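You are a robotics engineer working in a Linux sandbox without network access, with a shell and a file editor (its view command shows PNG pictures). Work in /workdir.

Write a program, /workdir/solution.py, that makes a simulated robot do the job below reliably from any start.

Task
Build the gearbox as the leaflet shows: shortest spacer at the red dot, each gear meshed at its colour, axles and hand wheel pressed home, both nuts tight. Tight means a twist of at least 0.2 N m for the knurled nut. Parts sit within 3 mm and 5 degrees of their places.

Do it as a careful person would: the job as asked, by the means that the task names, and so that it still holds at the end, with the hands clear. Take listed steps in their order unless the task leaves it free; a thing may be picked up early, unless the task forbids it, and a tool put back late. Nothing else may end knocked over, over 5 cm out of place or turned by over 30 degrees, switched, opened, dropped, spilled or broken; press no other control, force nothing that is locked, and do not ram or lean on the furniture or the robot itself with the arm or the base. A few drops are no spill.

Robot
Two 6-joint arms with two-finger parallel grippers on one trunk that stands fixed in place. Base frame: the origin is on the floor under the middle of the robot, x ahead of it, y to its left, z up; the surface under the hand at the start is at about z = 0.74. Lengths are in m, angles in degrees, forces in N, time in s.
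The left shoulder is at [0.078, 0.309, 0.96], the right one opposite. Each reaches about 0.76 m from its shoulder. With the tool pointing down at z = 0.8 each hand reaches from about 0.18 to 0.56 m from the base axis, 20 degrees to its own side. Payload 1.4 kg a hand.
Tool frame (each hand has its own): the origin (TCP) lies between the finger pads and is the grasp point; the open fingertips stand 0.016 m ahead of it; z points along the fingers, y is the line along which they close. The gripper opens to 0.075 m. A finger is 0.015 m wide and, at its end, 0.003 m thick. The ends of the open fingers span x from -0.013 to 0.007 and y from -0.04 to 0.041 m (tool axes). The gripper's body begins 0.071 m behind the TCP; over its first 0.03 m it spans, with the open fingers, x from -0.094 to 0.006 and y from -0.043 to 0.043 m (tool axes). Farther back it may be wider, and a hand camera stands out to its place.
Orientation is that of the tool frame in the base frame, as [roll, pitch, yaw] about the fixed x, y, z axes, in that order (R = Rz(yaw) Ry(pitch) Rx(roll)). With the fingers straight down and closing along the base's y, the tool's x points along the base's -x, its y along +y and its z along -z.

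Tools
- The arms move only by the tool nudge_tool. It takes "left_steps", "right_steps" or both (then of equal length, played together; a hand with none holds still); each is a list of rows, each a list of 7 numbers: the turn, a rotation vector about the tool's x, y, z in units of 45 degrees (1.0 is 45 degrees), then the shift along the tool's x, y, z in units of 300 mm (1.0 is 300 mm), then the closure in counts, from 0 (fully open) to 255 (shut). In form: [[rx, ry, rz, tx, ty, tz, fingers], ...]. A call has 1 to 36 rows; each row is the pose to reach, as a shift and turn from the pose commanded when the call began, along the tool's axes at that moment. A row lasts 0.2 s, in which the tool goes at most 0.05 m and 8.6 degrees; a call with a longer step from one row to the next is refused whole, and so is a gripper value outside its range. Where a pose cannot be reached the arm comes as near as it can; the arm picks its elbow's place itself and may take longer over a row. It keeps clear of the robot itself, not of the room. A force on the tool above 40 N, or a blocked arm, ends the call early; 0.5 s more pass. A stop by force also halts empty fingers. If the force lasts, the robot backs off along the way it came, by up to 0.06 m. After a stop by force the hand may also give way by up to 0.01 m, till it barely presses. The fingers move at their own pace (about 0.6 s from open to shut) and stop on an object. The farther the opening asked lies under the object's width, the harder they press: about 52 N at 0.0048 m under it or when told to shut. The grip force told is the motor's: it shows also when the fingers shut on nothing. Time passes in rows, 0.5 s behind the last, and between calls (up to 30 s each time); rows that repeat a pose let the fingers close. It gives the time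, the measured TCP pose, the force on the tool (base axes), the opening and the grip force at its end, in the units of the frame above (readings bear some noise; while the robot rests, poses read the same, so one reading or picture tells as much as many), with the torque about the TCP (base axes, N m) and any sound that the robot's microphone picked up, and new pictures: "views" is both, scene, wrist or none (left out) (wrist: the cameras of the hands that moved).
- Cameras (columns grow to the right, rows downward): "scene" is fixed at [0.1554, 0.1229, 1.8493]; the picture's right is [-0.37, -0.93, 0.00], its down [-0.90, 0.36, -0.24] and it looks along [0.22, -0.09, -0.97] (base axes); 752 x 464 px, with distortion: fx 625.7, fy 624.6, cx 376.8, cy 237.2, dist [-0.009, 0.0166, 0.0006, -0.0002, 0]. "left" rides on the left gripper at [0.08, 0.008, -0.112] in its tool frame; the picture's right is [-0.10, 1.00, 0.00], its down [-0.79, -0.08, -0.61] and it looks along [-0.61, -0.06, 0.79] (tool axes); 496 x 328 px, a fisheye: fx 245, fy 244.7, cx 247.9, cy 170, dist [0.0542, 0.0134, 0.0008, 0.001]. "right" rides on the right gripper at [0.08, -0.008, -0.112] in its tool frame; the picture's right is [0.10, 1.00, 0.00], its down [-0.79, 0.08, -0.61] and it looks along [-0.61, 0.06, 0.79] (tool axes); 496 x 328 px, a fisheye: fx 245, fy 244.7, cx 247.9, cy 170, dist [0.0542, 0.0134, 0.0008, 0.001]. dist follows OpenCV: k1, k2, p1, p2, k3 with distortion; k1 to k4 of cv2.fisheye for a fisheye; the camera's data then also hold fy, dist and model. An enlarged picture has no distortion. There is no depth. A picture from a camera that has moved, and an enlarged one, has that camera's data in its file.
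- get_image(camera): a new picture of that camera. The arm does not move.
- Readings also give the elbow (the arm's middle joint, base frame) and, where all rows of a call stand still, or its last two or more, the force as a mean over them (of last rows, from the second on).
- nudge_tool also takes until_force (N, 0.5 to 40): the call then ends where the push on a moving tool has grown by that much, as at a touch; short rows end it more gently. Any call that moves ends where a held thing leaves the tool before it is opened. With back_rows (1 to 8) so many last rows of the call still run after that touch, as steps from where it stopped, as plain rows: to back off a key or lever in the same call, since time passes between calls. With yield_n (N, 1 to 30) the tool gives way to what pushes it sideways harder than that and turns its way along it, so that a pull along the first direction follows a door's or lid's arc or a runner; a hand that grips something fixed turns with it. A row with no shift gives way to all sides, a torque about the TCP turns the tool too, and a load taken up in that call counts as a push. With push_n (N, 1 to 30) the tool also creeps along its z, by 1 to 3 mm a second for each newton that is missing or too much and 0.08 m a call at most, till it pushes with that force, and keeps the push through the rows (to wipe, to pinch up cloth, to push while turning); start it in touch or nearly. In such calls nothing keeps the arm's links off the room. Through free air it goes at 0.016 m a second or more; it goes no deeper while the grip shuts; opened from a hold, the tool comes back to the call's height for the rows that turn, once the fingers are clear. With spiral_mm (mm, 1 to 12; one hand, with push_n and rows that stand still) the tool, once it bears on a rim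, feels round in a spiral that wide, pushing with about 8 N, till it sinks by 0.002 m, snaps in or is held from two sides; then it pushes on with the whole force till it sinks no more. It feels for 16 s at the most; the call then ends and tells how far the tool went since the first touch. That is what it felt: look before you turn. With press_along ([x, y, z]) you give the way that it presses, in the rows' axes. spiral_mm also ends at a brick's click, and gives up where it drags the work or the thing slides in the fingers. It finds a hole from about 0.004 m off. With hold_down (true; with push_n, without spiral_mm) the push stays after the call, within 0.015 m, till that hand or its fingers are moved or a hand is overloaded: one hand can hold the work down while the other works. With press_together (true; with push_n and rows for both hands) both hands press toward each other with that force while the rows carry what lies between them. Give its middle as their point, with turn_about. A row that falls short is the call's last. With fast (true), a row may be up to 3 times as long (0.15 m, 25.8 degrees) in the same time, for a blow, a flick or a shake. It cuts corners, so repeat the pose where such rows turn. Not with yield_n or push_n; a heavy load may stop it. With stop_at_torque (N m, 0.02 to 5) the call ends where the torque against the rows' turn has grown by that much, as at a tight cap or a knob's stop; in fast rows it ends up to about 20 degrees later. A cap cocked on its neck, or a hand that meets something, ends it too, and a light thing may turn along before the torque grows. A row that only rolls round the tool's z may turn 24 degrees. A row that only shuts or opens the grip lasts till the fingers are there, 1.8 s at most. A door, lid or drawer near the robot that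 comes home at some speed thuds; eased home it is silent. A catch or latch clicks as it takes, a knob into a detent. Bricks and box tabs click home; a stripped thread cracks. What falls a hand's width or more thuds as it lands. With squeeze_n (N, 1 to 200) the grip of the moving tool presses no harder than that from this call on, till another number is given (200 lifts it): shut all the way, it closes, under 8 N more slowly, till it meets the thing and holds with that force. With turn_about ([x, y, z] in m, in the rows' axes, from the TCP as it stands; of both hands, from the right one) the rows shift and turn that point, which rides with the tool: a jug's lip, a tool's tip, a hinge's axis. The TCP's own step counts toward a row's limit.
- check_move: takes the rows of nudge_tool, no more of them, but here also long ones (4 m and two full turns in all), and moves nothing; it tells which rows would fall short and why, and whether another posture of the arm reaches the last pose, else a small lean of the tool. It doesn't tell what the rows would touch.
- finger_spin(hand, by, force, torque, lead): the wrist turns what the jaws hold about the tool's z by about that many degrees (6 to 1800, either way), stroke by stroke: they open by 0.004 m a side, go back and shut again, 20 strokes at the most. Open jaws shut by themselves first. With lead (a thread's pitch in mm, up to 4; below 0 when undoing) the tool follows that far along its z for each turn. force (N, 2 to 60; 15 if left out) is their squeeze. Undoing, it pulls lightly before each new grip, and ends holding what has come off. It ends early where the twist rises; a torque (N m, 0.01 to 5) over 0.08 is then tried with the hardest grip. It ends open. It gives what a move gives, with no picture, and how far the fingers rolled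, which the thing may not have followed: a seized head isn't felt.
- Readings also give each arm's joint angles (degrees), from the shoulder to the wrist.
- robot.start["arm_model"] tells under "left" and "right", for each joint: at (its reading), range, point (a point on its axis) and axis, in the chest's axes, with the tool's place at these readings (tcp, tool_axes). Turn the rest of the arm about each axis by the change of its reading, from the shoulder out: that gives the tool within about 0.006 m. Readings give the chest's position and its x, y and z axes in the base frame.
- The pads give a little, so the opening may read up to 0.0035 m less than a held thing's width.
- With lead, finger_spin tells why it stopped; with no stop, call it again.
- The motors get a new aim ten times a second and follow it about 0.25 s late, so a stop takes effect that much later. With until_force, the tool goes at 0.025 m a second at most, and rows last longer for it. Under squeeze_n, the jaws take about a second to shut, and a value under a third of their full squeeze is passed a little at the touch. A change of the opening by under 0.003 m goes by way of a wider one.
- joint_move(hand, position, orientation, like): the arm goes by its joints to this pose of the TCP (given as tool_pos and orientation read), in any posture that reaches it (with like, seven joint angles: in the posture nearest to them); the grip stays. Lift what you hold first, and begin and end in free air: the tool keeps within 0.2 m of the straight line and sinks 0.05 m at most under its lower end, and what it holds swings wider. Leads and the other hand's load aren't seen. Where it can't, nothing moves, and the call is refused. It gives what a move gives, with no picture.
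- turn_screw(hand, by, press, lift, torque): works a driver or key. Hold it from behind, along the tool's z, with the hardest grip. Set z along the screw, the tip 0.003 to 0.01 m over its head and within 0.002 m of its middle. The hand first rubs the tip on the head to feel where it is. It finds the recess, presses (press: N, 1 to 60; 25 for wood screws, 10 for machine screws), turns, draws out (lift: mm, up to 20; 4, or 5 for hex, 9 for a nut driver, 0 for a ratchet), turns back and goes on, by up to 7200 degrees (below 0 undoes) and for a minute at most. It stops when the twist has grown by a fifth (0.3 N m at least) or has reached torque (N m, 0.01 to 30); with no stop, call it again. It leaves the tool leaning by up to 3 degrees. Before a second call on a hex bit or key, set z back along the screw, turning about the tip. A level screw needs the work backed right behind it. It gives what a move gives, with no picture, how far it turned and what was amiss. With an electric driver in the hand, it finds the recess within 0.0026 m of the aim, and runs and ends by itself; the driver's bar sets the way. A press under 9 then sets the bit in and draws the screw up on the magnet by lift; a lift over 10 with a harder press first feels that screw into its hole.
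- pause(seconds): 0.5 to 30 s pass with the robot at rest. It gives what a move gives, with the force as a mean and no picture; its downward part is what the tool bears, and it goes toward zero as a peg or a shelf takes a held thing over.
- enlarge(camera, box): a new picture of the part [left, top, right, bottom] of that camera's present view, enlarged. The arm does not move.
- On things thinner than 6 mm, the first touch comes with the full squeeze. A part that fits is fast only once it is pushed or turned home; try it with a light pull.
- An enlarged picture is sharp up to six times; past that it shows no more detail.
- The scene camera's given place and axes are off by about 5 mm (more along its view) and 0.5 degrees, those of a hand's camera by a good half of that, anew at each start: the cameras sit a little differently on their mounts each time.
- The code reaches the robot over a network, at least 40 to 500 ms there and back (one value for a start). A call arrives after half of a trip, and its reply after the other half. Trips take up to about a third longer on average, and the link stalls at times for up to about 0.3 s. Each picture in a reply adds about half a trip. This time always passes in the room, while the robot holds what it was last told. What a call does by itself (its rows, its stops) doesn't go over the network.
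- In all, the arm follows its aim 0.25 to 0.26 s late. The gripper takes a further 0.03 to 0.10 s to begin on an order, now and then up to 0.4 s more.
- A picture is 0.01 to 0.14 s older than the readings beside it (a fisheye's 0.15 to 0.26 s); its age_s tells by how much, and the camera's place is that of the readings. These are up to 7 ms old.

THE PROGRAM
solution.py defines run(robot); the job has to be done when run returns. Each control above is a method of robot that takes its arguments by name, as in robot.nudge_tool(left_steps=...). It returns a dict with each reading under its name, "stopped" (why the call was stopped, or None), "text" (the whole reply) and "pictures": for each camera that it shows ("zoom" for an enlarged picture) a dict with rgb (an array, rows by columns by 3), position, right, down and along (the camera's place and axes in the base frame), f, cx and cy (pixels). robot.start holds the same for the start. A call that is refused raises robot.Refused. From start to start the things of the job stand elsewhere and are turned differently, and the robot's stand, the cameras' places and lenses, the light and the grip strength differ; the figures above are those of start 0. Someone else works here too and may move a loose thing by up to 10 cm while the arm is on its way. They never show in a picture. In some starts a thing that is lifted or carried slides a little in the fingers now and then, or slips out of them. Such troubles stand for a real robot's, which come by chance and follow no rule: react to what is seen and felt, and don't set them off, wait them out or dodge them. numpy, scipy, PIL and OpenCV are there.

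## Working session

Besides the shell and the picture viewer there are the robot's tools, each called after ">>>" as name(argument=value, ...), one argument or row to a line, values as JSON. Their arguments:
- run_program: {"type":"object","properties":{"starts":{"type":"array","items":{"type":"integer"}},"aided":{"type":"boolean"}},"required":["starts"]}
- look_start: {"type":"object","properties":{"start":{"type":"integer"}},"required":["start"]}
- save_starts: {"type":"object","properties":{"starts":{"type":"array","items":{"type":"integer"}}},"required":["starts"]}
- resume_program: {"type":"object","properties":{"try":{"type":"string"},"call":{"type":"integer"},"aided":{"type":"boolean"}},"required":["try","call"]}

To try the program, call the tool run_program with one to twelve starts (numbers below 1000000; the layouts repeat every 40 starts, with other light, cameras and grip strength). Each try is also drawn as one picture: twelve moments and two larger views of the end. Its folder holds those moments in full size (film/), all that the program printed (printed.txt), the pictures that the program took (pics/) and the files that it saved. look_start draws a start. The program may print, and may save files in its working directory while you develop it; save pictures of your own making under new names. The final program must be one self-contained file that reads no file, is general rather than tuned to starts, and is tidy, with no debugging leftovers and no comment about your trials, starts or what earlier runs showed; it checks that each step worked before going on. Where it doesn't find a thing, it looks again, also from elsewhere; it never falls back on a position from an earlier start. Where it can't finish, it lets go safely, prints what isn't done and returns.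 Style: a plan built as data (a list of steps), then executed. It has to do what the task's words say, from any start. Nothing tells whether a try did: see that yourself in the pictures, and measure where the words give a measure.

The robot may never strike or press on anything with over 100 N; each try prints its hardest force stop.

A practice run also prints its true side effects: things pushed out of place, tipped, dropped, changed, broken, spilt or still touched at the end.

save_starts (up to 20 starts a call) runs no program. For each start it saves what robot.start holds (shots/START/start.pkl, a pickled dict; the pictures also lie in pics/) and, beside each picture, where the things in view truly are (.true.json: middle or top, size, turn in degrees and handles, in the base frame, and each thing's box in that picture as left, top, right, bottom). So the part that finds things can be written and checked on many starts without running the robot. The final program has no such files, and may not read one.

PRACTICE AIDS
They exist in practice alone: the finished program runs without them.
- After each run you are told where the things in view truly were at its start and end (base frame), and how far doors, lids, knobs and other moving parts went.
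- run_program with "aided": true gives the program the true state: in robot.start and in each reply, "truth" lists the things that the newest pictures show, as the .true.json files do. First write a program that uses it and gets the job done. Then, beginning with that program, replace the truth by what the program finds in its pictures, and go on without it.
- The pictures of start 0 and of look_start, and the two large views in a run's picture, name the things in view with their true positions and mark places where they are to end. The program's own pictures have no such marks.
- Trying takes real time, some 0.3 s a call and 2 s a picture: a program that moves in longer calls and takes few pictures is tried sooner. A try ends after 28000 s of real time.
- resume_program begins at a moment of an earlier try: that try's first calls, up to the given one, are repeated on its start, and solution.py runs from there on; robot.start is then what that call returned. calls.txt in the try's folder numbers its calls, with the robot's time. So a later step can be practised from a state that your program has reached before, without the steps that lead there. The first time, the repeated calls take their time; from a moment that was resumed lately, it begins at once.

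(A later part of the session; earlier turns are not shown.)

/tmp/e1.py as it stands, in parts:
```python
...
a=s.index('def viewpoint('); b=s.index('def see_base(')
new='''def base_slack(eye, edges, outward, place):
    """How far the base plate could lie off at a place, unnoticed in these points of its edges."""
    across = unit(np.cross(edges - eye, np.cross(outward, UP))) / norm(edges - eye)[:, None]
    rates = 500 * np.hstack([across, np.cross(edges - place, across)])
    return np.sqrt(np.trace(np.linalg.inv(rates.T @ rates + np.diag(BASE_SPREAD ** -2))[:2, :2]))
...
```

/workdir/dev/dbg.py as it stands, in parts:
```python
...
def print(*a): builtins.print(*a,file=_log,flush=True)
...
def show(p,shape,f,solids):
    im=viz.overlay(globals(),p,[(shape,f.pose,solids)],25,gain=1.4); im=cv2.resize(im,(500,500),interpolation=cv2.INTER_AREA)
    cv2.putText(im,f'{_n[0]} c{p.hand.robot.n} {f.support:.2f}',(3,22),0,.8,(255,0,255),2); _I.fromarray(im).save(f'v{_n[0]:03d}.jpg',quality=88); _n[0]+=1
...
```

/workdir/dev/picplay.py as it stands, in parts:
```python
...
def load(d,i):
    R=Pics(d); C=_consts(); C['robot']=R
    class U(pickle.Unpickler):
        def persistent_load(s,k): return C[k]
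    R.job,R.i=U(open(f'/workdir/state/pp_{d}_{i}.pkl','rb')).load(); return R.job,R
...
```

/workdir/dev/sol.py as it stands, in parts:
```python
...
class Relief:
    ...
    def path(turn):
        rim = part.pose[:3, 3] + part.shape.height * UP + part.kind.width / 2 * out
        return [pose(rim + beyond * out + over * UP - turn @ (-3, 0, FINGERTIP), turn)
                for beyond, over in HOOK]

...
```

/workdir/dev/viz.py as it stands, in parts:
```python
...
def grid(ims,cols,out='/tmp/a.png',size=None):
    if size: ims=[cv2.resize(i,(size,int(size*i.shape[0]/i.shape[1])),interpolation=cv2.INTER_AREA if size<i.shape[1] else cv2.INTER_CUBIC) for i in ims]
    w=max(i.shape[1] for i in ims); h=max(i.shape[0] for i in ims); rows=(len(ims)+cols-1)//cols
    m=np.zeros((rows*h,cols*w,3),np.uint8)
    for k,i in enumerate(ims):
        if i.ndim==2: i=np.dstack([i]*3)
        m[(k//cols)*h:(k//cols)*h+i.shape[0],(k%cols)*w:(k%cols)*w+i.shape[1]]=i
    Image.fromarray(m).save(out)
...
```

View /workdir/shots/39/pics/000_left.png

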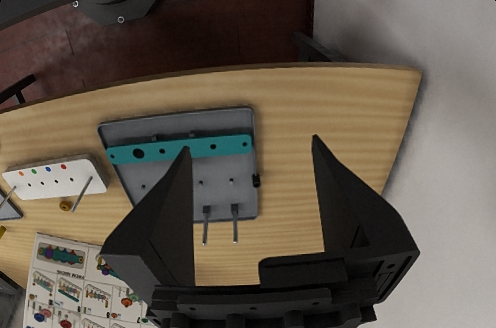

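```bash
cd /workdir && cat > dev/show.py <<'E'
import sys,glob; sys.path.insert(0,'/workdir/dev')
import viz, numpy as np, cv2
from PIL import Image
d=sys.argv[1]; lo,hi=int(sys.argv[2]),int(sys.argv[3]); cols=int(sys.argv[4]) if len(sys.argv)>4 else 3; size=int(sys.argv[5]) if len(sys.argv)>5 else 420
fs=[f for f in sorted(glob.glob(f'/workdir/runs/{d}/pics/*.png'),key=lambda f:int(f.split('/')[-1].split('_')[0])) if lo<=int(f.split('/')[-1].split('_')[0])<=hi]
ims=[]
for f in fs:
    im=np.array(Image.open(f).convert('RGB')); cv2.putText(im,f.split('/')[-1][:-4],(4,22),0,.8,(255,255,0),2); ims.append(im)
viz.grid(ims,cols,size=size); print(len(fs))
E
python3 dev/show.py 038_start39 237 250; cat > dev/truth.py <<'E'
import json,sys,glob
for s in sys.argv[1:]:
    seen={}
    for f in glob.glob(f'/workdir/shots/{s}/pics/*.true.json'):
        for t in json.load(open(f))['things']:
            c=t.get('centre') or t.get('top'); seen[(t['name'],tuple(c))]=t
    print(s,'; '.join('%s %s y%d t%d'%(n.replace('gearbox ',''),[round(1000*v) for v in c],t.get('yaw',0),t.get('tilt',0)) for (n,c),t in sorted(seen.items())))
E
python3 dev/truth.py 39 33 36 37 38 34
```

```text
3
39 blue gear [452, -350, 755] y-85 t0; base [436, 58, 792] y-88 t0; bridge [393, 336, 759] y-90 t0; pillar [611, -285, 771] y-62 t0; pillar [653, -396, 771] y-34 t0; green gear [329, -70, 751] y-166 t0; long spacer [520, 247, 762] y-142 t0; longest spacer [432, 339, 768] y-162 t0; orange gear [444, -265, 761] y-85 t0; red gear [366, -264, 755] y-79 t0; short spacer [473, 459, 757] y-45 t0; shortest spacer [522, 285, 750] y101 t0; steel axle [548, 251, 788] y-90 t0; steel axle [548, 306, 788] y-90 t0; steel axle [548, 361, 788] y-90 t0; steel axle [548, 416, 788] y-90 t0
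33 blue gear [521, -417, 755] y-90 t0; base [510, -16, 792] y164 t0; bridge [431, 221, 759] y-88 t0; pillar [379, -167, 771] y-101 t0; pillar [655, -504, 771] y129 t0; green gear [449, -142, 751] y69 t0; long spacer [561, 159, 762] y179 t0; longest spacer [549, 228, 768] y75 t0; orange gear [521, -332, 761] y-90 t0; red gear [446, -337, 755] y-90 t0; short spacer [476, 392, 752] y-137 t0; shortest spacer [485, 201, 750] y82 t0; steel axle [583, 305, 788] y-88 t0; steel axle [585, 250, 788] y-88 t0; steel axle [586, 195, 788] y-88 t0; steel axle [588, 140, 788] y-88 t0
36 blue gear [535, -428, 755] y-21 t0; base [545, -61, 792] y-97 t0; bridge [416, 250, 759] y-89 t0; pillar [501, -251, 775] y91 t0; pillar [722, -425, 771] y-9 t0; green gear [425, -120, 751] y-110 t0; long spacer [529, 95, 758] y-20 t0; longest spacer [532, 294, 768] y-34 t0; orange gear [521, -332, 761] y-90 t0; red gear [439, -306, 755] y25 t0; short spacer [484, 360, 756] y151 t0; shortest spacer [521, 227, 750] y67 t0; steel axle [569, 333, 788] y-89 t0; steel axle [570, 278, 788] y-89 t0; steel axle [571, 223, 788] y-89 t0; steel axle [572, 168, 788] y-89 t0
37 blue gear [371, -317, 755] y-90 t0; base [363, 38, 792] y175 t0; bridge [269, 353, 759] y-91 t0; pillar [303, -394, 771] y95 t0; pillar [474, -98, 771] y-71 t0; green gear [296, -157, 755] y-90 t0; long spacer [437, 200, 758] y122 t0; longest spacer [349, 350, 768] y-105 t0; orange gear [371, -232, 761] y-90 t0; red gear [296, -237, 755] y-90 t0; short spacer [395, 443, 756] y-44 t0; shortest spacer [354, 322, 750] y-91 t0; steel axle [423, 266, 788] y-91 t0; steel axle [424, 321, 788] y-91 t0; steel axle [425, 376, 788] y-91 t0; steel axle [425, 431, 788] y-91 t0
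38 blue gear [371, -267, 755] y-90 t0; base [366, 182, 792] y179 t0; bridge [287, 382, 759] y-88 t0; pillar [287, 23, 771] y102 t0; pillar [377, -398, 771] y62 t0; green gear [216, -62, 751] y41 t0; long spacer [421, 274, 762] y-117 t0; longest spacer [381, 443, 768] y57 t0; orange gear [388, -186, 761] y101 t0; red gear [296, -187, 755] y-90 t0; short spacer [350, 549, 752] y4 t0; shortest spacer [399, 361, 750] y-1 t0; steel axle [440, 467, 788] y-88 t0; steel axle [442, 412, 788] y-88 t0; steel axle [443, 357, 788] y-88 t0; steel axle [445, 302, 788] y-88 t0
34 blue gear [373, -394, 755] y-87 t0; base [462, -40, 792] y-83 t0; bridge [301, 236, 759] y-91 t0; pillar [260, -17, 771] y144 t0; pillar [407, -476, 771] y50 t0; green gear [295, -226, 755] y-32 t0; long spacer [356, 84, 746] y143 t90; longest spacer [403, 281, 768] y-8 t0; orange gear [369, -310, 761] y-87 t0; red gear [294, -318, 755] y-87 t0; short spacer [353, 312, 756] y123 t0; shortest spacer [338, 204, 750] y-171 t0; steel axle [454, 147, 788] y-91 t0; steel axle [455, 202, 788] y-91 t0; steel axle [456, 257, 788] y-91 t0; steel axle [458, 312, 788] y-91 t0
```

View /tmp/a.png

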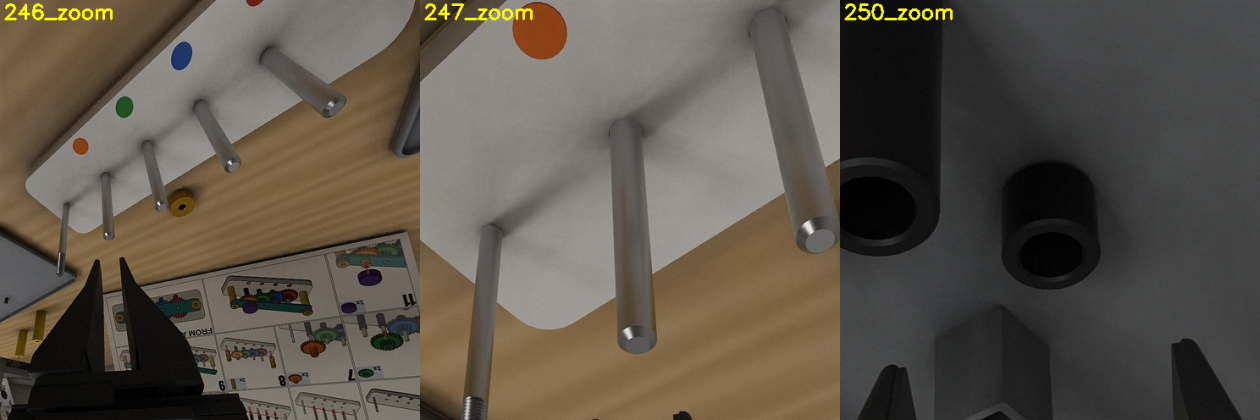

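```bash
cd /workdir && python3 dev/show.py 038_start39 270 292
```

```text
7
```

View /tmp/a.png

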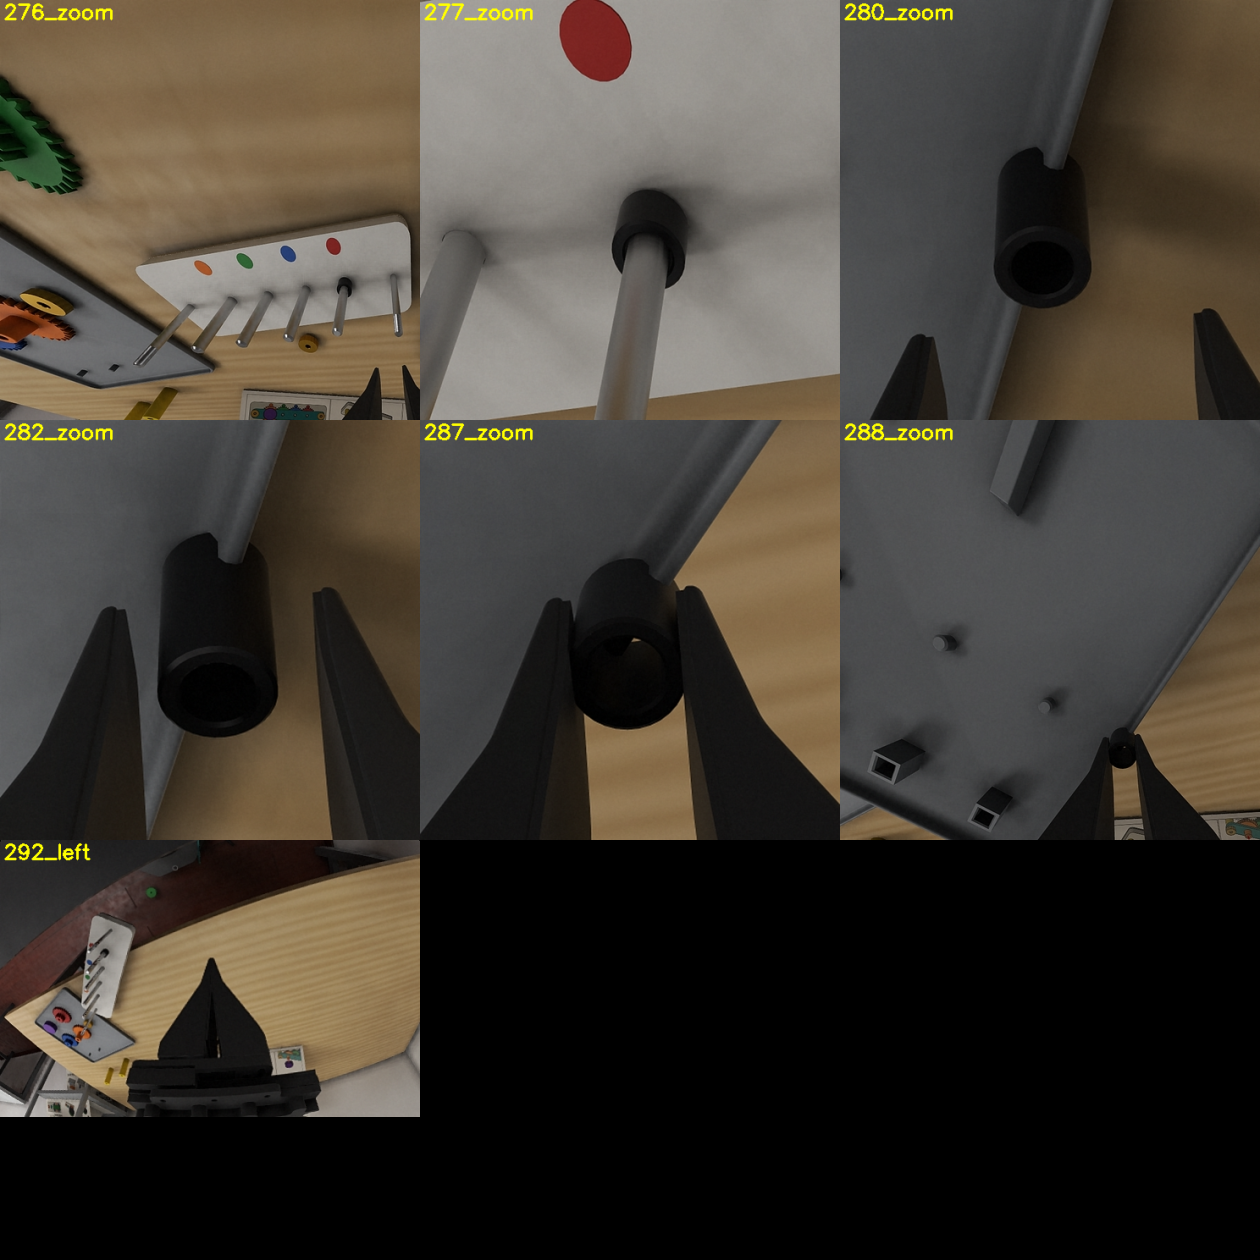

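```bash
cd /workdir
export OMP_NUM_THREADS=1; (python3 dev/picplay.py 038_start33 > /tmp/pp33.txt 2>&1; python3 dev/picplay.py 038_start38 > /tmp/pp38.txt 2>&1) & (python3 dev/picplay.py 038_start36 > /tmp/pp36.txt 2>&1;  python3 dev/picplay.py 038_start37 > /tmp/pp37.txt 2>&1; python3 dev/picplay.py 038_start39 > /tmp/pp39.txt 2>&1 ) &
sleep 1; cd /workdir; cat runs/038_start33/printed.txt; ls runs/038_start33/pics | grep png | sed -n 80,200p | tr '\n' ' '
```

```text
Looking again, since the 12 mm spacer is not where it was.
Looking again, since the 12 mm spacer is not where it was.
Looking again, since the 12 mm spacer is not where it was.
Looking again, since the 12 mm spacer is not where it was.
Looking again, since the 12 mm spacer is not where it was.
Stopped, since the 12 mm spacer is not where it was. Not done: 12 mm spacer, 24 mm spacer, 36 mm spacer, 48 mm spacer, red gear, blue gear, green gear, orange gear, pillar, pillar, bridge, nut, nut, hand wheel
183_zoom.png 185_zoom.png 186_zoom.png 190_zoom.png 196_zoom.png 197_zoom.png 200_zoom.png 212_zoom.png 213_zoom.png 217_zoom.png 219_zoom.png 221_zoom.png 225_zoom.png 227_zoom.png 228_zoom.png 232_zoom.png 243_zoom.png 244_zoom.png 248_zoom.png 250_zoom.png 252_zoom.png 256_zoom.png 258_zoom.png 259_zoom.png 263_zoom.png 277_zoom.png 278_zoom.png 284_zoom.png 286_zoom.png 290_left.png 292_left.png 295_left.png 297_left.png 299_left.png 301_left.png 303_left.png 306_right.png 308_right.png 310_right.png 313_right.png 315_right.png 317_right.png 319_right.png 325_zoom.png 327_zoom.png 331_left.png 333_left.png 336_left.png 338_left.png 340_left.png 342_left.png 344_left.png 347_right.png 349_right.png 351_right.png 353_right.png 355_right.png 358_right.png 360_right.png 363_zoom.png 367_zoom.png 370_zoom.png 372_zoom.png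 378_zoom.png 380_zoom.png 384_left.png 386_left.png 388_left.png 390_left.png 393_left.png 395_left.png 397_left.png 400_right.png 402_right.png 404_right.png 406_right.png 408_right.png 410_right.png 412_right.png 416_zoom.png 418_zoom.png 420_zoom.png 422_zoom.png 428_zoom.png 430_zoom.png 434_left.png 436_left.png 438_left.png 440_left.png 442_left.png 444_left.png 446_left.png 450_right.png 452_right.png 454_right.png 456_right.png 458_right.png 460_right.png 462_right.png 466_zoom.png 468_zoom.png 470_zoom.png 472_zoom.png 477_zoom.png 480_zoom.png 482_zoom.png 484_zoom.png 488_left.png 490_left.png 492_left.png 494_left.png 496_left.png 498_left.png 500_left.png 503_right.png 505_right.png 508_right.png 510_right.png 512_right.png 514_right.png 516_right.png 
```

```bash
cd /workdir && cat src/30_vision.py src/40_shapes.py
```

```text
# ---------------------------------------------------------------- pictures

# Hue, its half width (degrees) and the least saturation of each paint, with white made neutral.
PAINTS = {"red": (0, 11, 0.5), "orange": (21, 10, 0.6), "brass": (40, 11, 0.58),
          "yellow": (50, 10, 0.6), "green": (125, 30, 0.3), "teal": (183, 17, 0.35),
          "blue": (221, 19, 0.4), "purple": (275, 30, 0.3), "wood": (40, 10, 0.2)}


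def camera_pose(data):
    axes = np.array([data["right"], data["down"], data["along"]], float).T
    return pose(1000 * np.array(data["position"]), rot(rotvec(axes)))


def lens_pixels(lens, points):
    """Pixels of points given in the camera's frame."""
    if lens.get("model") == "fisheye":
        off = np.hypot(points[..., 0], points[..., 1]) + 1e-9
        angle = np.arctan2(off, points[..., 2])
        scale = angle * np.polyval(np.r_[lens["dist"][::-1], 1], angle ** 2) / off
    else:
        scale = 1 / np.maximum(points[..., 2], 1e-3)
    return points[..., :2] * scale[..., None] * (lens["f"], lens.get("fy", lens["f"])) \
        + (lens["cx"], lens["cy"])


def sample(image, pixels):
    """Values of an image at an (n, m, 2) array of pixels."""
    return cv2.remap(image, np.clip(pixels, -9, 9999).astype(np.float32), None, cv2.INTER_LINEAR,
                     borderMode=cv2.BORDER_REPLICATE)


def ramp(values, low, high):
    return np.clip((values - low) / (high - low), 0, 1)


def paint_key(rgb, paint):
    """An image that is about one higher on things of this paint than beside them."""
    rgb = rgb.astype(np.float32)
    if paint == "white":
        return 3 * np.log(rgb.min(2) + 10)
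    if paint == "black":
        return -1.1 * np.log(rgb.max(2) + 8)
    hue, saturation, value = cv2.split(cv2.cvtColor(rgb, cv2.COLOR_RGB2HSV))
    if paint == "grey":
        return ramp(saturation, 0.3, 0.2)
    middle, half, least = PAINTS[paint]
    return ramp(np.abs(wrap(hue - middle, 360)), half + 2, half - 2) \
        * ramp(saturation, least - 0.06, least + 0.06) * ramp(value, 12, 24)


def hidden(eye, points, solids, beyond=-0.8):
    """Which points lie behind any of these (pose, solid) pairs."""
    result = np.zeros(len(points), bool)
    for at, solid in solids:
        back = inv(at)
        result |= solid.blocks(carry(back, eye), carry(back, points), beyond)
    return result


class Picture:
    """A hand camera's picture, with the pose from which it was taken."""

    def __init__(self, data, hand):
        self.lens, self.hand, self.read, self.width = data, hand, hand.read, hand.width
        self.size = np.array(data["rgb"].shape[1::-1])
        self.place()

    @property
    @functools.lru_cache(maxsize=6)
    def rgb(self):
        return cv2.GaussianBlur(self.lens["rgb"].astype(np.float32), (0, 0), 0.7)

    def place(self):
        self.tool = true_tool(self.read, self.hand.foot, self.hand.error)
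        self.camera = self.tool @ self.hand.mount
        self.eye = self.camera[:3, 3]

    def pixels(self, points):
        return lens_pixels(self.lens, carry(inv(self.camera), points))

    def pixel_size(self, point):
        return norm(point - self.eye) / self.lens["f"]

    def shows(self, points, solids=()):
        pixels = self.pixels(points)
        inside = ((pixels > 2) & (pixels < self.size - 3)).all(-1)
        return inside & ~hidden(self.eye, points, hand_solids(self.tool, self.width) + list(solids))

    @functools.lru_cache(maxsize=10)
    def key(self, paint):
        return paint_key(self.rgb / self.hand.white, paint)

    def open_view(self, solids=()):
        """A mask of the pixels that show neither its own hand nor any of the solids."""
        mask = np.ones(self.rgb.shape[:2], np.uint8)
        for at, solid in hand_solids(self.tool, self.width) + list(solids):
            corners = carry(at, solid.corners)
            between = (corners[:, None] + corners).reshape(-1, 3) / 2
            cv2.fillConvexPoly(mask, cv2.convexHull(self.pixels(between).astype(np.int32)), 0)
        return cv2.erode(mask, np.ones((7, 7)), borderValue=0)


# Points of edges, the way each edge runs, the way out of the thing, and whether it is its outline.
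Edges = namedtuple("Edges", "points along outward outline")
Fit = namedtuple("Fit", "pose support information")


def best_fit(fits):
    return max(fits, key=lambda found: found.support)


def joined(pieces):
    return Edges(*(np.concatenate(column) for column in zip(*pieces)))


def chosen(edges, mask):
    return Edges(*(column[mask] for column in edges))


def line_edges(start, end, outward, step=2.0, outline=True):
    start, end = np.asarray(start, float), np.asarray(end, float)
    count = max(1, int(round(norm(end - start) / step)))
    points = start + (np.arange(count)[:, None] + 0.5) / count * (end - start)
    return Edges(points, np.tile(unit(end - start), (count, 1)),
                 np.tile(unit(np.asarray(outward, float)), (count, 1)), np.full(count, outline))


def ring_edges(middle, radius, hole=False, outline=True, arc=(0, 2 * np.pi)):
    count = max(3, int((14 + 2 * radius) * (arc[1] - arc[0]) / (2 * np.pi)))
    out = radial(arc[0] + (np.arange(count) + 0.5) / count * (arc[1] - arc[0]))
    return Edges(middle + radius * out, np.cross(UP, out), -out if hole else out,
                 np.full(count, outline))


def plate_edges(length, width, corner, height, step=4.0):
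    """The rim of a level rectangle with rounded corners."""
    pieces, x, y = [], length / 2, width / 2
    for quarter, (i, j) in enumerate(((1, 1), (-1, 1), (-1, -1), (1, -1))):
        pieces.append(ring_edges((i * (x - corner), j * (y - corner), height), corner,
                                 arc=(quarter * np.pi / 2, (quarter + 1) * np.pi / 2)))
    for s in (-1, 1):
        pieces.append(line_edges((corner - x, s * y, height), (x - corner, s * y, height),
                                 (0, s, 0), step))
        pieces.append(line_edges((s * x, corner - y, height), (s * x, y - corner, height),
                                 (s, 0, 0), step))
    return joined(pieces)


def edges_in_view(picture, shape, at, solids):
    """The shape's edges that the picture shows, their pixels, and their outward normals there."""
    edges = shape.edges(carry(inv(at), picture.eye))
    edges = chosen(edges, picture.shows(carry(at, edges.points), solids))
    pixels, ahead, outside = (picture.pixels(carry(at, edges.points + 0.05 * way))
                              for way in (0, edges.along, edges.outward))
    normals = unit((ahead - pixels)[:, ::-1] * (1, -1))
    normals *= np.where(((outside - pixels) * normals).sum(1) < 0, -1, 1)[:, None]
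    return edges, pixels, normals


def edge_weights(normals):
    """Weights by which the ends of a long thing count nearly as much as its sides."""
    weights = np.exp(8 * (normals @ normals.T - 1)).sum(1) ** -0.8
    return weights / weights.mean()


def contrast(picture, paint, pixels, across):
    """How much each of the pixels looks like the outline of a thing of this paint, up to 1."""
    if paint != "steel":
        key = picture.key(paint)
        return np.clip(sample(key, pixels - across) - sample(key, pixels + across), -1, 1)
    inner, outer, before, after = (np.log(sample(picture.rgb, pixels + side * way) + 10)
                                   for way in (across, across[:, ::-1] * (1, -1))
                                   for side in (-1, 1))
    return np.tanh(3 * norm(inner - outer)) - 0.7 * np.tanh(3 * norm(before - after))


def outline_scores(picture, shape, at, shifts, slack, solids=()):
    """How well the outline shows (up to 1) with the shape shifted by each of `shifts`, and how
    many of its points are in view. An edge counts if it lies within `slack` of its place."""
    edges, _, normals = edges_in_view(picture, shape, at, solids)
    keep = np.flatnonzero(edges.outline)
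    if len(keep) < 6:
        return np.zeros(len(shifts)), 0
    some = keep[np.linspace(0, len(keep) - 1, min(len(keep), 90)).astype(int)]
    points, weights = carry(at, edges.points[some]), edge_weights(normals[some]) / len(some)
    across = max(1.3, slack / picture.pixel_size(at[:3, 3])) * normals[some]
    scores = [contrast(picture, shape.paint, picture.pixels(points + batch), across) @ weights
              for batch in np.array_split(shifts[:, None], 1 + len(shifts) // 500)]
    return np.concatenate(scores), len(keep)


def shift_scores(pictures, shape, at, shifts, slack, solids=()):
    """The outline scores, as a mean over all pictures and all of the shape's cues."""
    total = []
    for cue in shape.cues:
        scores, counts = zip(*(outline_scores(p, cue, at, shifts, slack, solids) for p in pictures))
        if sum(counts):
            total.append(np.average(scores, 0, counts))
    return np.mean(total, 0) if total else np.zeros(len(shifts))


def best_shift(pictures, shape, at, shifts, slack, solids=()):
    """The shifted pose whose outline shows best over all pictures, and its score."""
    scores = shift_scores(pictures, shape, at, shifts, slack, solids)
    return pose(shifts[scores.argmax()]) @ at, scores.max()


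def find_edges(picture, shape, edges, pixels, normals, reach):
    """How far out along its normal each edge is seen (pixels), and whether it is seen at all."""
    steps = span(reach + 1.5, 0.5)
    places = pixels[:, None] + steps[:, None] * normals[:, None]
    colours = sample(picture.rgb, places)
    change = norm(colours[:, 4:] - colours[:, :-4])
    strength = change / (colours[:, 2:-2].max(2) + 25)
    if shape.paint != "steel":
        key = sample(picture.key(shape.paint), places[:, :-4] - 1.5 * normals[:, None]) \
            - sample(picture.key(shape.paint), places[:, 4:] + 1.5 * normals[:, None])
        strength *= np.where(edges.outline[:, None], ramp(key, 0, 0.3), 1)
    peak = (change[:, 1:-1] >= change[:, :-2]) & (change[:, 1:-1] > change[:, 2:])
    merit = peak * np.tanh(strength[:, 1:-1] / 0.25) * (1 - 0.4 * (steps[3:-3] / reach) ** 2)
    row, best = np.arange(len(pixels)), merit.argmax(1) + 1
    before, here, after = (change[row, best + i] for i in (-1, 0, 1))
    between = np.clip(0.5 * (before - after) / np.minimum(before - 2 * here + after, -1e-6), -1, 1)
    return steps[2:-2][best] + 0.5 * between, peak[row, best - 1] & (strength[row, best] > 0.07)


def fit(pictures, shape, at, spread, reaches, solids=(), start=None, trust=1.0):
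    """Fits the shape's pose to its edges, beginning at `start`. `spread` says how far from `at` it
    may lie, along and about its own axes, and `reaches` how far edges are sought in each round.
    The support is the share of the edges in view that were found."""
    size = 6 + 2 * len(pictures)
    weak = np.r_[spread, [0.3 if len(pictures) > 1 else 1e-4] * (size - 6)]
    prior = np.diag(1 / np.maximum(weak, 1e-6) ** 2)
    state = np.zeros(size)
    if start is not None:
        state[:6] = untwist(inv(at) @ start)
    for reach in reaches:
        now, columns, total = at @ twist(state[:6]), [], 0
        for i, picture in enumerate(pictures):
            edges, pixels, normals = edges_in_view(picture, shape, now, solids)
            if len(pixels) < 4:
                continue
            grain, own = picture.pixel_size(now[:3, 3]), slice(6 + 2 * i, 8 + 2 * i)
            width = max(2.0, reach / grain)
            miss, seen = find_edges(picture, shape, edges, pixels + state[own] / grain, normals,
                                    width)
            row = np.zeros((len(pixels), size))
            row[:, own] = normals / grain
            for j, nudge in enumerate(1e-4 * np.eye(6)):
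                moved = picture.pixels(carry(at @ twist(state[:6] + nudge), edges.points))
                row[:, j] = ((moved - pixels) * normals).sum(1) / 1e-4
            columns.append((row[seen], miss[seen], np.full(seen.sum(), width / 4),
                            edge_weights(normals)[seen]))
            total += len(pixels)
        if total < 10:
            return Fit(at, 0.0, np.zeros((6, 6)))
        rows, misses, grains, shares = (np.concatenate(column) for column in zip(*columns))
        change = np.zeros(size)
        for soft in (4, 2, 1.5, 1, 1, 1):
            weights = trust / ((soft * grains) ** 2 + (misses - rows @ change) ** 2)
            information = rows.T @ (weights[:, None] * rows)
            change = np.linalg.solve(information + prior,
                                     rows.T @ (weights * misses) - prior @ state)
        state += change
    support = shares[np.abs(misses - rows @ change) < 2 * grains].sum() / total
    return Fit(at @ twist(state[:6]), support, information[:6, :6])


# ---------------------------------------------------------------- shapes

class Shape:
    """A rigid thing: its paint, its convex pieces, and the edges that it shows to an eye."""

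    def __init__(self, paint, solids, edges=None):
        self.paint, self.solids, self.fixed_edges = paint, solids, edges
        self.corners = np.vstack([solid.corners for solid in solids])
        self.height = self.corners[:, 2].max()
        self.middle = self.height / 2 * UP
        self.size = norm(self.corners - self.middle).max()
        self.is_long = self.height > 0.8 * np.ptp(self.corners[:, 0])
        self.cues = [self]              # the outlines by which it is sought

    def all_edges(self, eye):
        return self.fixed_edges

    def edges(self, eye):
        edges = self.all_edges(eye)
        own = [(np.eye(4), solid) for solid in self.solids]
        return chosen(edges, ~hidden(eye, edges.points + 0.1 * edges.outward, own))


class Round(Shape):
    """A stack of drums (radius, foot, top) on one axis, with circles (radius, height) on top."""

    def __init__(self, paint, drums, circles=(), chamfer=0.0):
        self.drums = [(radius, foot + chamfer, top - chamfer) for radius, foot, top in drums]
        super().__init__(paint, [Solid(np.vstack([drum(*d).corners, drum(r - chamfer, *z).corners]))
                                 for d, (r, *z) in zip(self.drums, drums)])
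        self.circles, self.radius = circles, max(d[0] for d in drums)

    def all_edges(self, eye):
        pieces = [ring_edges(height * UP, radius, outline=False) for radius, height in self.circles]
        facing = np.arctan2(eye[1], eye[0])
        for radius, foot, top in self.drums:
            half = np.arccos(min(1.0, radius / np.hypot(eye[0], eye[1])))
            near, far = (facing - half, facing + half), (facing + half, facing - half + 2 * np.pi)
            for level, open_face in ((top, eye[2] > top), (foot, eye[2] < foot)):
                if open_face:
                    pieces.append(ring_edges(level * UP, radius, arc=far))
                if half > 0:
                    pieces.append(ring_edges(level * UP, radius, outline=not open_face, arc=near))
            for out in radial(near) if half > 0 else ():
                pieces.append(line_edges(radius * out + foot * UP, radius * out + top * UP, out))
        edges = joined(pieces)
        own = [(np.eye(4), solid) for solid in self.solids]
        backed = hidden(eye, edges.points + 0.6 * edges.outward, own, beyond=200)
        return edges._replace(outline=edges.outline & ~backed)


class Rod(Round):
    """A rod or tube with chamfered ends. It is sought by its cap as much as by its sides, and by
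    their contrast rather than by a colour."""

    def __init__(self, radius, length, chamfer, *bore):
        circles = [(each, length) for each in (radius - chamfer, *bore)]
        super().__init__("steel", [(radius, 0, length)], circles, chamfer)
        self.cues = [self, Shape("steel", self.solids, joined(
            [ring_edges(z * UP, r) for r, z in circles + [(radius, length - chamfer)]]))]


def spacer(length):
    return Round("black", [(7, 0, length)], [(6.5, length), (4.9, length)], 0.5)


Teeth = namedtuple("Teeth", "count root foot top")
WHEEL_TEETH = Teeth(28, 25.4, 0.0, 8.0)
PINION_TEETH = Teeth(12, 9.4, 8.0, 22.0)
TOOTH = 4.2                     # a tooth's length


def tooth_edges(teeth):
    """The rim of a toothed wheel's upper face; one tooth points along x."""
    pieces, pitch, half = [], 2 * np.pi / teeth.count, 1.3 / teeth.root
    for angle in pitch * np.arange(teeth.count):
        pieces.append(ring_edges(teeth.top * UP, teeth.root, outline=False,
                                 arc=(angle + half, angle + pitch - half)))
    return joined(pieces)


class Gear(Shape):
    """A stack of toothed wheels, which may carry a plain hub."""

    def __init__(self, paint, teeth=(WHEEL_TEETH, PINION_TEETH), hub=None):
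        self.teeth, self.hub = teeth, hub
        rims = [tooth_edges(each) for each in teeth]
        if not hub:
            rims.append(ring_edges(teeth[-1].top * UP, 4.3, hole=True, outline=False))

        def drums(tooth):
            return [(each.root + tooth, each.foot, each.top) for each in teeth] \
                + ([(hub.radius, teeth[-1].top, hub.height)] if hub else [])
        super().__init__(paint, [drum(*d) for d in drums(TOOTH)], joined(rims))
        self.cues = [Round(paint, drums(0.7 * TOOTH))]
        self.radius = WHEEL_TEETH.root + TOOTH

    def all_edges(self, eye):
        if not self.hub:
            return self.fixed_edges
        edges = joined([self.fixed_edges, self.hub.all_edges(eye)])
        return edges._replace(outline=edges.outline & False)

    def phased(self, picture, at, solids=()):
        """The pose turned about its axis so that the teeth lie as the picture shows them."""
        turns, colours = np.arange(0, 90, 0.25) * DEG, np.log(picture.rgb + 10)
        merit = np.zeros(len(turns))
        solids = list(solids) + [(at, solid) for solid in self.solids]
        angles = np.arange(0, 360, 1.0) * DEG
        for teeth in self.teeth:
            face, ring = (carry(at, (teeth.root + out) * radial(angles) + (teeth.top + 0.05) * UP)
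                          for out in (-1.5, 1.6))
            seen = picture.shows(ring, solids) & picture.shows(face, solids)
            if seen.sum() < 40:
                continue
            face, ring = sample(colours, picture.pixels(np.array([face[seen], ring[seen]])))
            flat = np.exp(-norm(face - ring) / 0.25)
            wave = ((flat - flat.mean()) * np.exp(1j * teeth.count * angles[seen])).mean()
            merit += (wave * np.exp(-1j * teeth.count * turns)).real
        return at @ upright(0, 0, 0, wrap(turns[merit.argmax()], np.pi / 2))


class Plate(Shape):
    """The base plate. A side that shows as a narrow band gives its edge `depth` under the top."""

    def __init__(self, depth):
        self.depth, self.rim = depth, plate_edges(250, 80, 12.3, 0)
        self.marks = joined([ring_edges((x, y, 0), radius, hole=True)
                             for y, radius in ((-31, 5.95), (0, 4)) for x in AXLE_X])
        solids = [block((-123, 123), (-38, 38), (-PLATE, -0.1))]
        solids += [drum(3, 0, STUD_TOP, x) for x in STUD_X]
        super().__init__("white", solids, joined([self.rim, self.marks]))

    def all_edges(self, eye):
        facing = (unit(eye - self.rim.points) * self.rim.outward).sum(1, keepdims=True)
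        lowered = self.rim.points - self.depth * UP * ((facing > 0) & (facing < 0.3))
        return joined([self.rim._replace(points=lowered), self.marks])


def finger_edges(width):
    """The edges of its own fingers that a hand's camera sees, in the tool's frame."""
    pieces = []
    for side in (-1, 1):
        def at(x, thick, z):
            return x, side * (width / 2 + thick), z
        pieces += [line_edges(at(5.7, 3.0, 12), at(5.7, 7.9, -14.5), (0, side, 0)),
                   line_edges(at(5.7, 7.9, -14.5), at(5.7, 18.7, -40), (0, side, 0)),
                   line_edges(at(-6.9, 0, 12), at(-19.4, 0, -1.5), (0, -side, 0)),
                   line_edges(at(-19.4, 0.05, -1.5), at(-47.4, 2.05, -32), (0, -side, 0)),
                   line_edges(at(5.7, 0.4, 13.7), at(5.7, 2.2, 13.7), UP, 0.4)]
    return joined(pieces)


BASE = Plate(0)
BASE_LOOKS = (BASE, Plate(16.2))        # which of the two stands out depends on the light
BASE_RIM = Shape("white", BASE.solids[:1], BASE.rim)
AXLE = Rod(4, 88, 1.5)
HUB = Round("orange", [(9, 7.5, 34)], [(8.5, 34), (4.8, 34)], 0.5)
HUB_ROD = Rod(9, 26.5, 0.5, 4.8)
PILLAR = Round("yellow", [(10, 0, 62)], [(9.5, 62), (3.9, 62)], 0.5)
NUT = Round("brass", [(12.7, 3, 13), (8, 0, 3.4)], [(12.5, 13), (3.9, 13)], 0.3)
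HAND_WHEEL = Round("purple", [(21.55, 0, 15.5)])
BRIDGE_HOLES = joined([ring_edges((x, 0, 6), radius, hole=True, outline=False)
                       for x, radius in zip(STUD_X + AXLE_X, (3.8, 3.8, 4.8, 4.8, 4.8, 10))])
BRIDGE = Shape("teal", [block((-117, 117), (-16.8, 16.8), (0, 5.9))],
               joined([plate_edges(236, 34, 5, 6), BRIDGE_HOLES]))
BRIDGE.cues.append(Shape("steel", BRIDGE.solids,
                         BRIDGE_HOLES._replace(outline=~BRIDGE_HOLES.outline)))
SOCKETS = grid((81,), (-87.5, -32.5, 22.5, 77.5), (TRAY - TABLE,))
TRAY_RIM = Shape("grey", [block((-125, 125), (-125, 125), (0, TRAY - TABLE))]
                 + walls(125, 125, 5, (0, 9)), plate_edges(250, 250, 10, 6, 8))
FLOORS = (BASE.solids[0], TRAY_RIM.solids[0])
AXLE_RACK = [block((x - 7, x + 7), (y - 7, y + 7), (0, 26)) for x, y, _ in SOCKETS] \
    + [block((6, 12), (y - 3, y + 3), (0, 12)) for _, y, _ in SOCKETS] \
    + [block(xs, (y - 5, y + 5), (0, top)) for y in (-35, 25)
       for xs, top in (((-97, -51), 15.5), ((-97, -92), 21), ((-56, -51), 21))]
GEAR_RACK = [block((82, 88), (y - 3, y + 3), (0, 18)) for y in (-85, -20)]
LEAFLET = Shape("grey",
                [block((0.4 * z, 180), (-212, 212), (0, z + 20)) for z in range(0, 280, 20)],
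                joined([line_edges((0, -210, 2), (0, 210, 2), (-1, 0, 0), 8)]
                       + [line_edges((0, y, 2), (40, y, 102), (0, y, 0), 5) for y in (-212, 212)]))
```

```bash
cd /workdir && cat > dev/showl.py <<'E'
import sys,glob; sys.path.insert(0,'/workdir/dev')
import viz, numpy as np, cv2
from PIL import Image
d=sys.argv[1]; ns=sys.argv[2].split(','); cols=int(sys.argv[3]) if len(sys.argv)>3 else 3; size=int(sys.argv[4]) if len(sys.argv)>4 else 400; gain=float(sys.argv[5]) if len(sys.argv)>5 else 1
ims=[]
for n in ns:
    f=glob.glob(f'/workdir/runs/{d}/pics/{int(n):03d}_*.png')[0]
    im=np.clip(np.array(Image.open(f).convert('RGB'))*float(gain),0,255).astype(np.uint8); cv2.putText(im,n,(4,22),0,.8,(255,255,0),2); ims.append(im)
viz.grid(ims,cols,size=size)
E
python3 dev/showl.py 038_start33 284,286,325,327,378,380 3 400 1.5; cat /tmp/pp33.txt /tmp/pp36.txt
```

```text
038_start33 18 130_right
0 axle 173_zoom 2 l 40; TROUBLE the axle is not where it was 252_zoom ['<module>:61', 'attempt:2571', 'mount:2521', 'fetch:2509', 'pick:2072', 'see_loose:1803']
TROUBLE no axle is to be seen 319_right ['<module>:61', 'attempt:2571', 'mount:2521', 'fetch:2501']
038_start36 18 116_right
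0 axle 148_zoom 2 l 35; 1 axle 184_zoom 1 l 40; 2 axle 226_zoom 1 l 40; TROUBLE the base plate is not to be seen where it was 421_zoom ['<module>:61', 'attempt:2577', 'is_home:2566', 'see_seated:1845', 'see_base:1782']
TROUBLE the base plate is not to be seen where it was 618_zoom ['<module>:61', 'attempt:2577', 'is_home:2566', 'see_seated:1845', 'see_base:1782']
```

View /tmp/a.png

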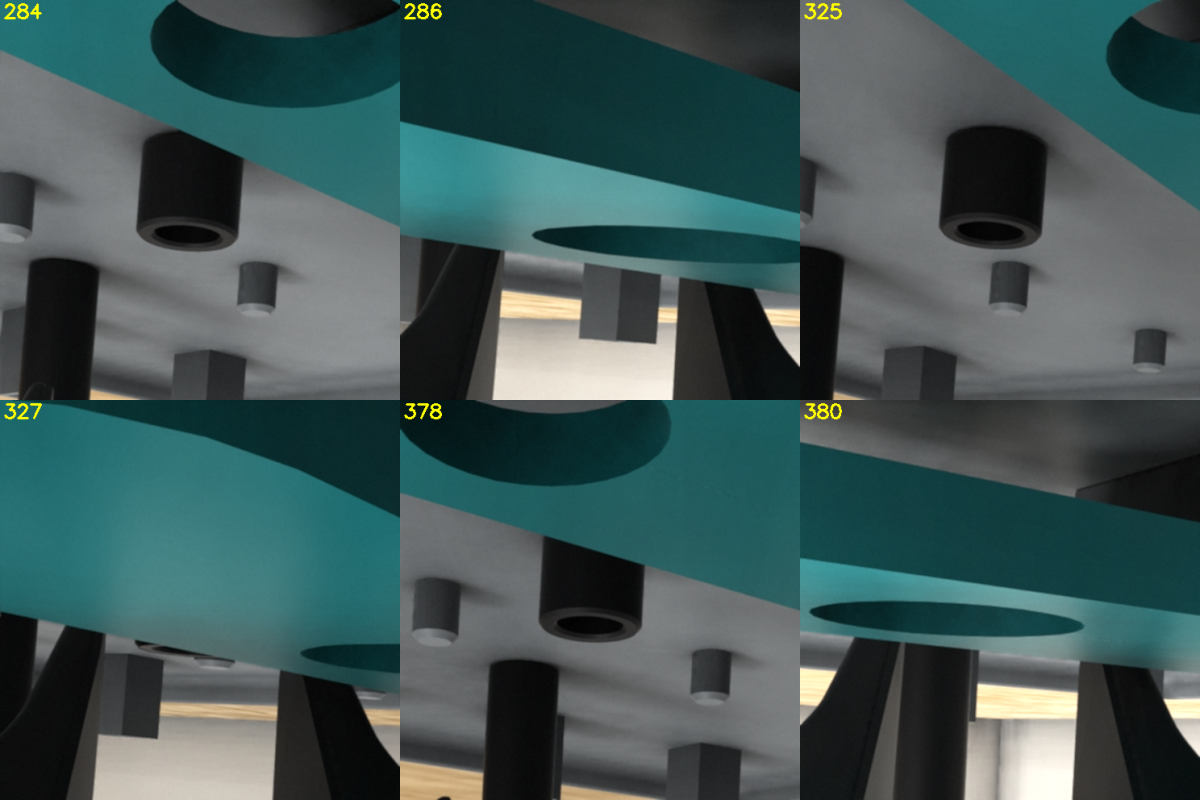

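```bash
cd /workdir
cat runs/038_start36/printed.txt; ls runs/038_start36/film; ls runs/038_start36/pics | grep png | sort -n | grep -v zoom | sed -n 36,300p | tr '\n' ' ' | sed 's/.png//g; s/_left/l/g; s/_right/r/g'; cat /tmp/pp38.txt /tmp/pp37.txt
```

```text
Looking again, since the bridge is not where it was.
Looking again, since the base plate is not to be seen where it was.
Looking again, since the base plate is not to be seen where it was.
Looking again, since the bridge does not go on.
Looking again, since the bridge does not go on.
Stopped, since the bridge does not go on. Not done: bridge, nut, nut, hand wheel
00_0s.png
01_59s.png
02_131s.png
03_232s.png
04_362s.png
05_579s.png
06_891s.png
07_1104s.png
08_1358s.png
09_1679s.png
10_2176s.png
11_2605s.png
114r 116r 585l 587l 589l 591l 593l 595l 597l 600r 602r 604r 606r 608r 610r 612r 816l 818l 820l 822l 825l 827l 829l 832r 834r 836r 838r 840r 842r 844r 863l 865l 867l 869l 871l 873l 875l 878r 880r 882r 884r 886r 888r 890r 1137l 1139l 1141l 1143l 1145l 1147l 1149l 1152r 1154r 1156r 1159r 1161r 1163r 1165r 1312l 1314l 1316l 1318l 1320l 1322l 1324l 1327r 1329r 1331r 1334r 1336r 1338r 1340r 038_start38 18 127_right
0 axle 160_zoom 1 l 20; 1 axle 188_zoom 1 l 20; 2 axle 217_zoom 1 l 20; 3 axle 245_zoom 1 l 20; 4 12 mm  274_zoom 2 l 5; TROUBLE the 24 mm spacer has slid in the fingers 305_zoom ['<module>:61', 'attempt:2571', 'mount:2528', 'run:2311', 'approach:2226', 'see_grip:1822']
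TROUBLE the 24 mm spacer has slid in the fingers 573_zoom ['<module>:61', 'attempt:2571', 'mount:2528', 'run:2311', 'approach:2226', 'see_grip:1822']
038_start37 18 125_right
0 axle 157_zoom 1 l 20; 1 axle 186_zoom 1 l 20; 2 axle 215_zoom 1 l 20; 3 axle 245_zoom 1 l 20; 4 12 mm  274_zoom 1 l 0; 5 24 mm  334_zoom 67 l 0; TROUBLE the 36 mm spacer is not where it was 349_zoom ['<module>:61', 'attempt:2571', 'mount:2521', 'fetch:2509', 'pick:2069', 'see_loose:1803']
TROUBLE no 36 mm spacer is to be seen 427_right ['<module>:61', 'attempt:2571', 'mount:2521', 'fetch:2501']
```

View /workdir/runs/038_start36/film.png

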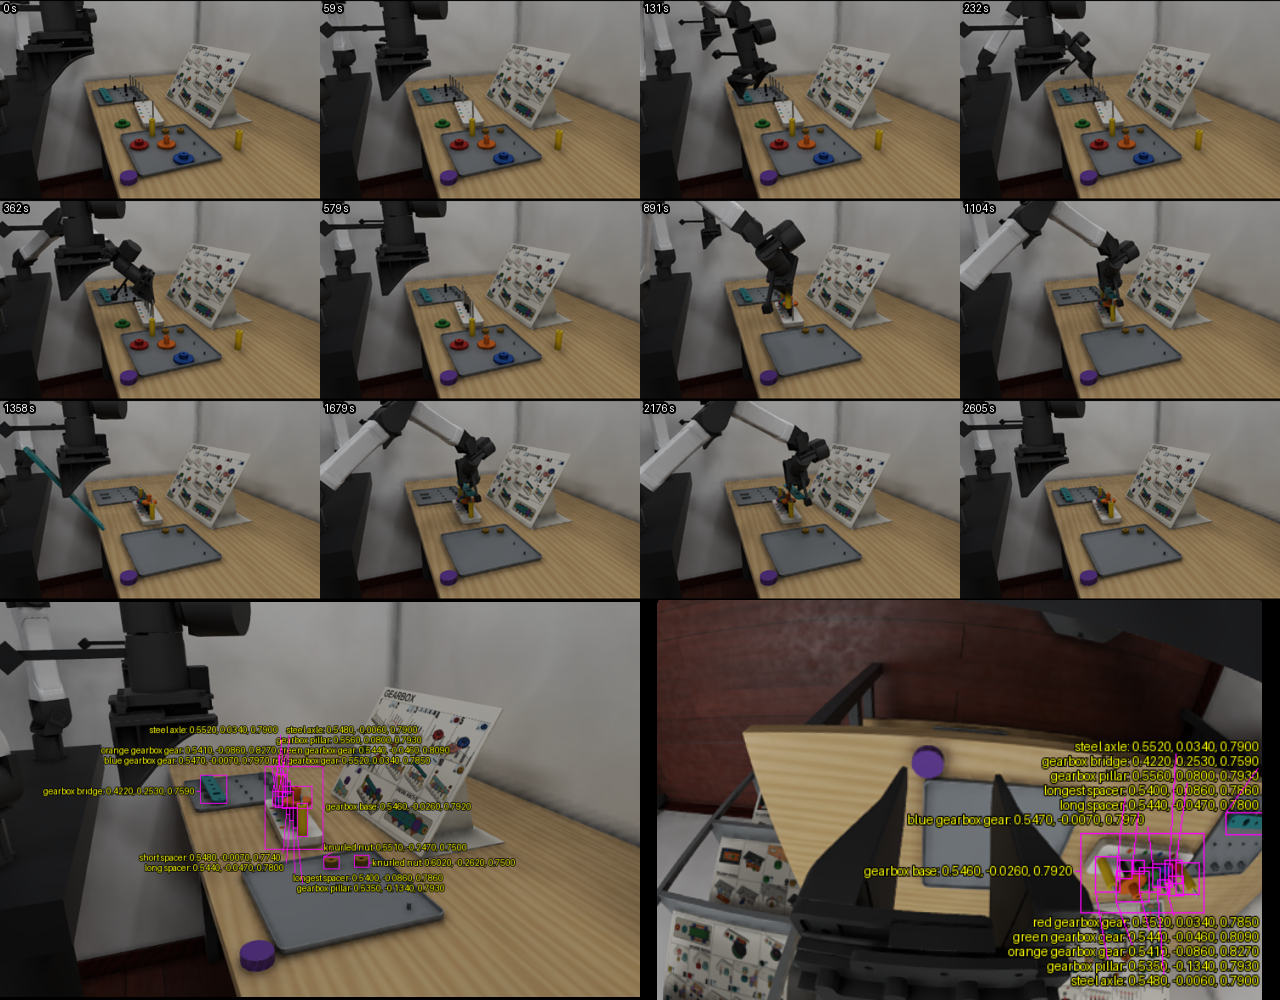

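```bash
cd /workdir && ls runs/038_start36/pics | grep zoom.png | sort -n | awk -F_ '$1>570 && $1<960{printf "%s ",$1}'; python3 dev/show.py 038_start36 613 650 4 320
```

```text
571 572 576 578 580 618 620 622 624 626 630 631 632 635 641 642 643 646 700 701 702 705 710 711 712 716 770 771 772 775 780 781 782 785 791 792 793 796 801 802 803 806 811 812 847 848 849 852 857 858 894 895 896 899 905 906 907 910 915 916 917 920 925 926 927 930 935 936 937 940 13
```

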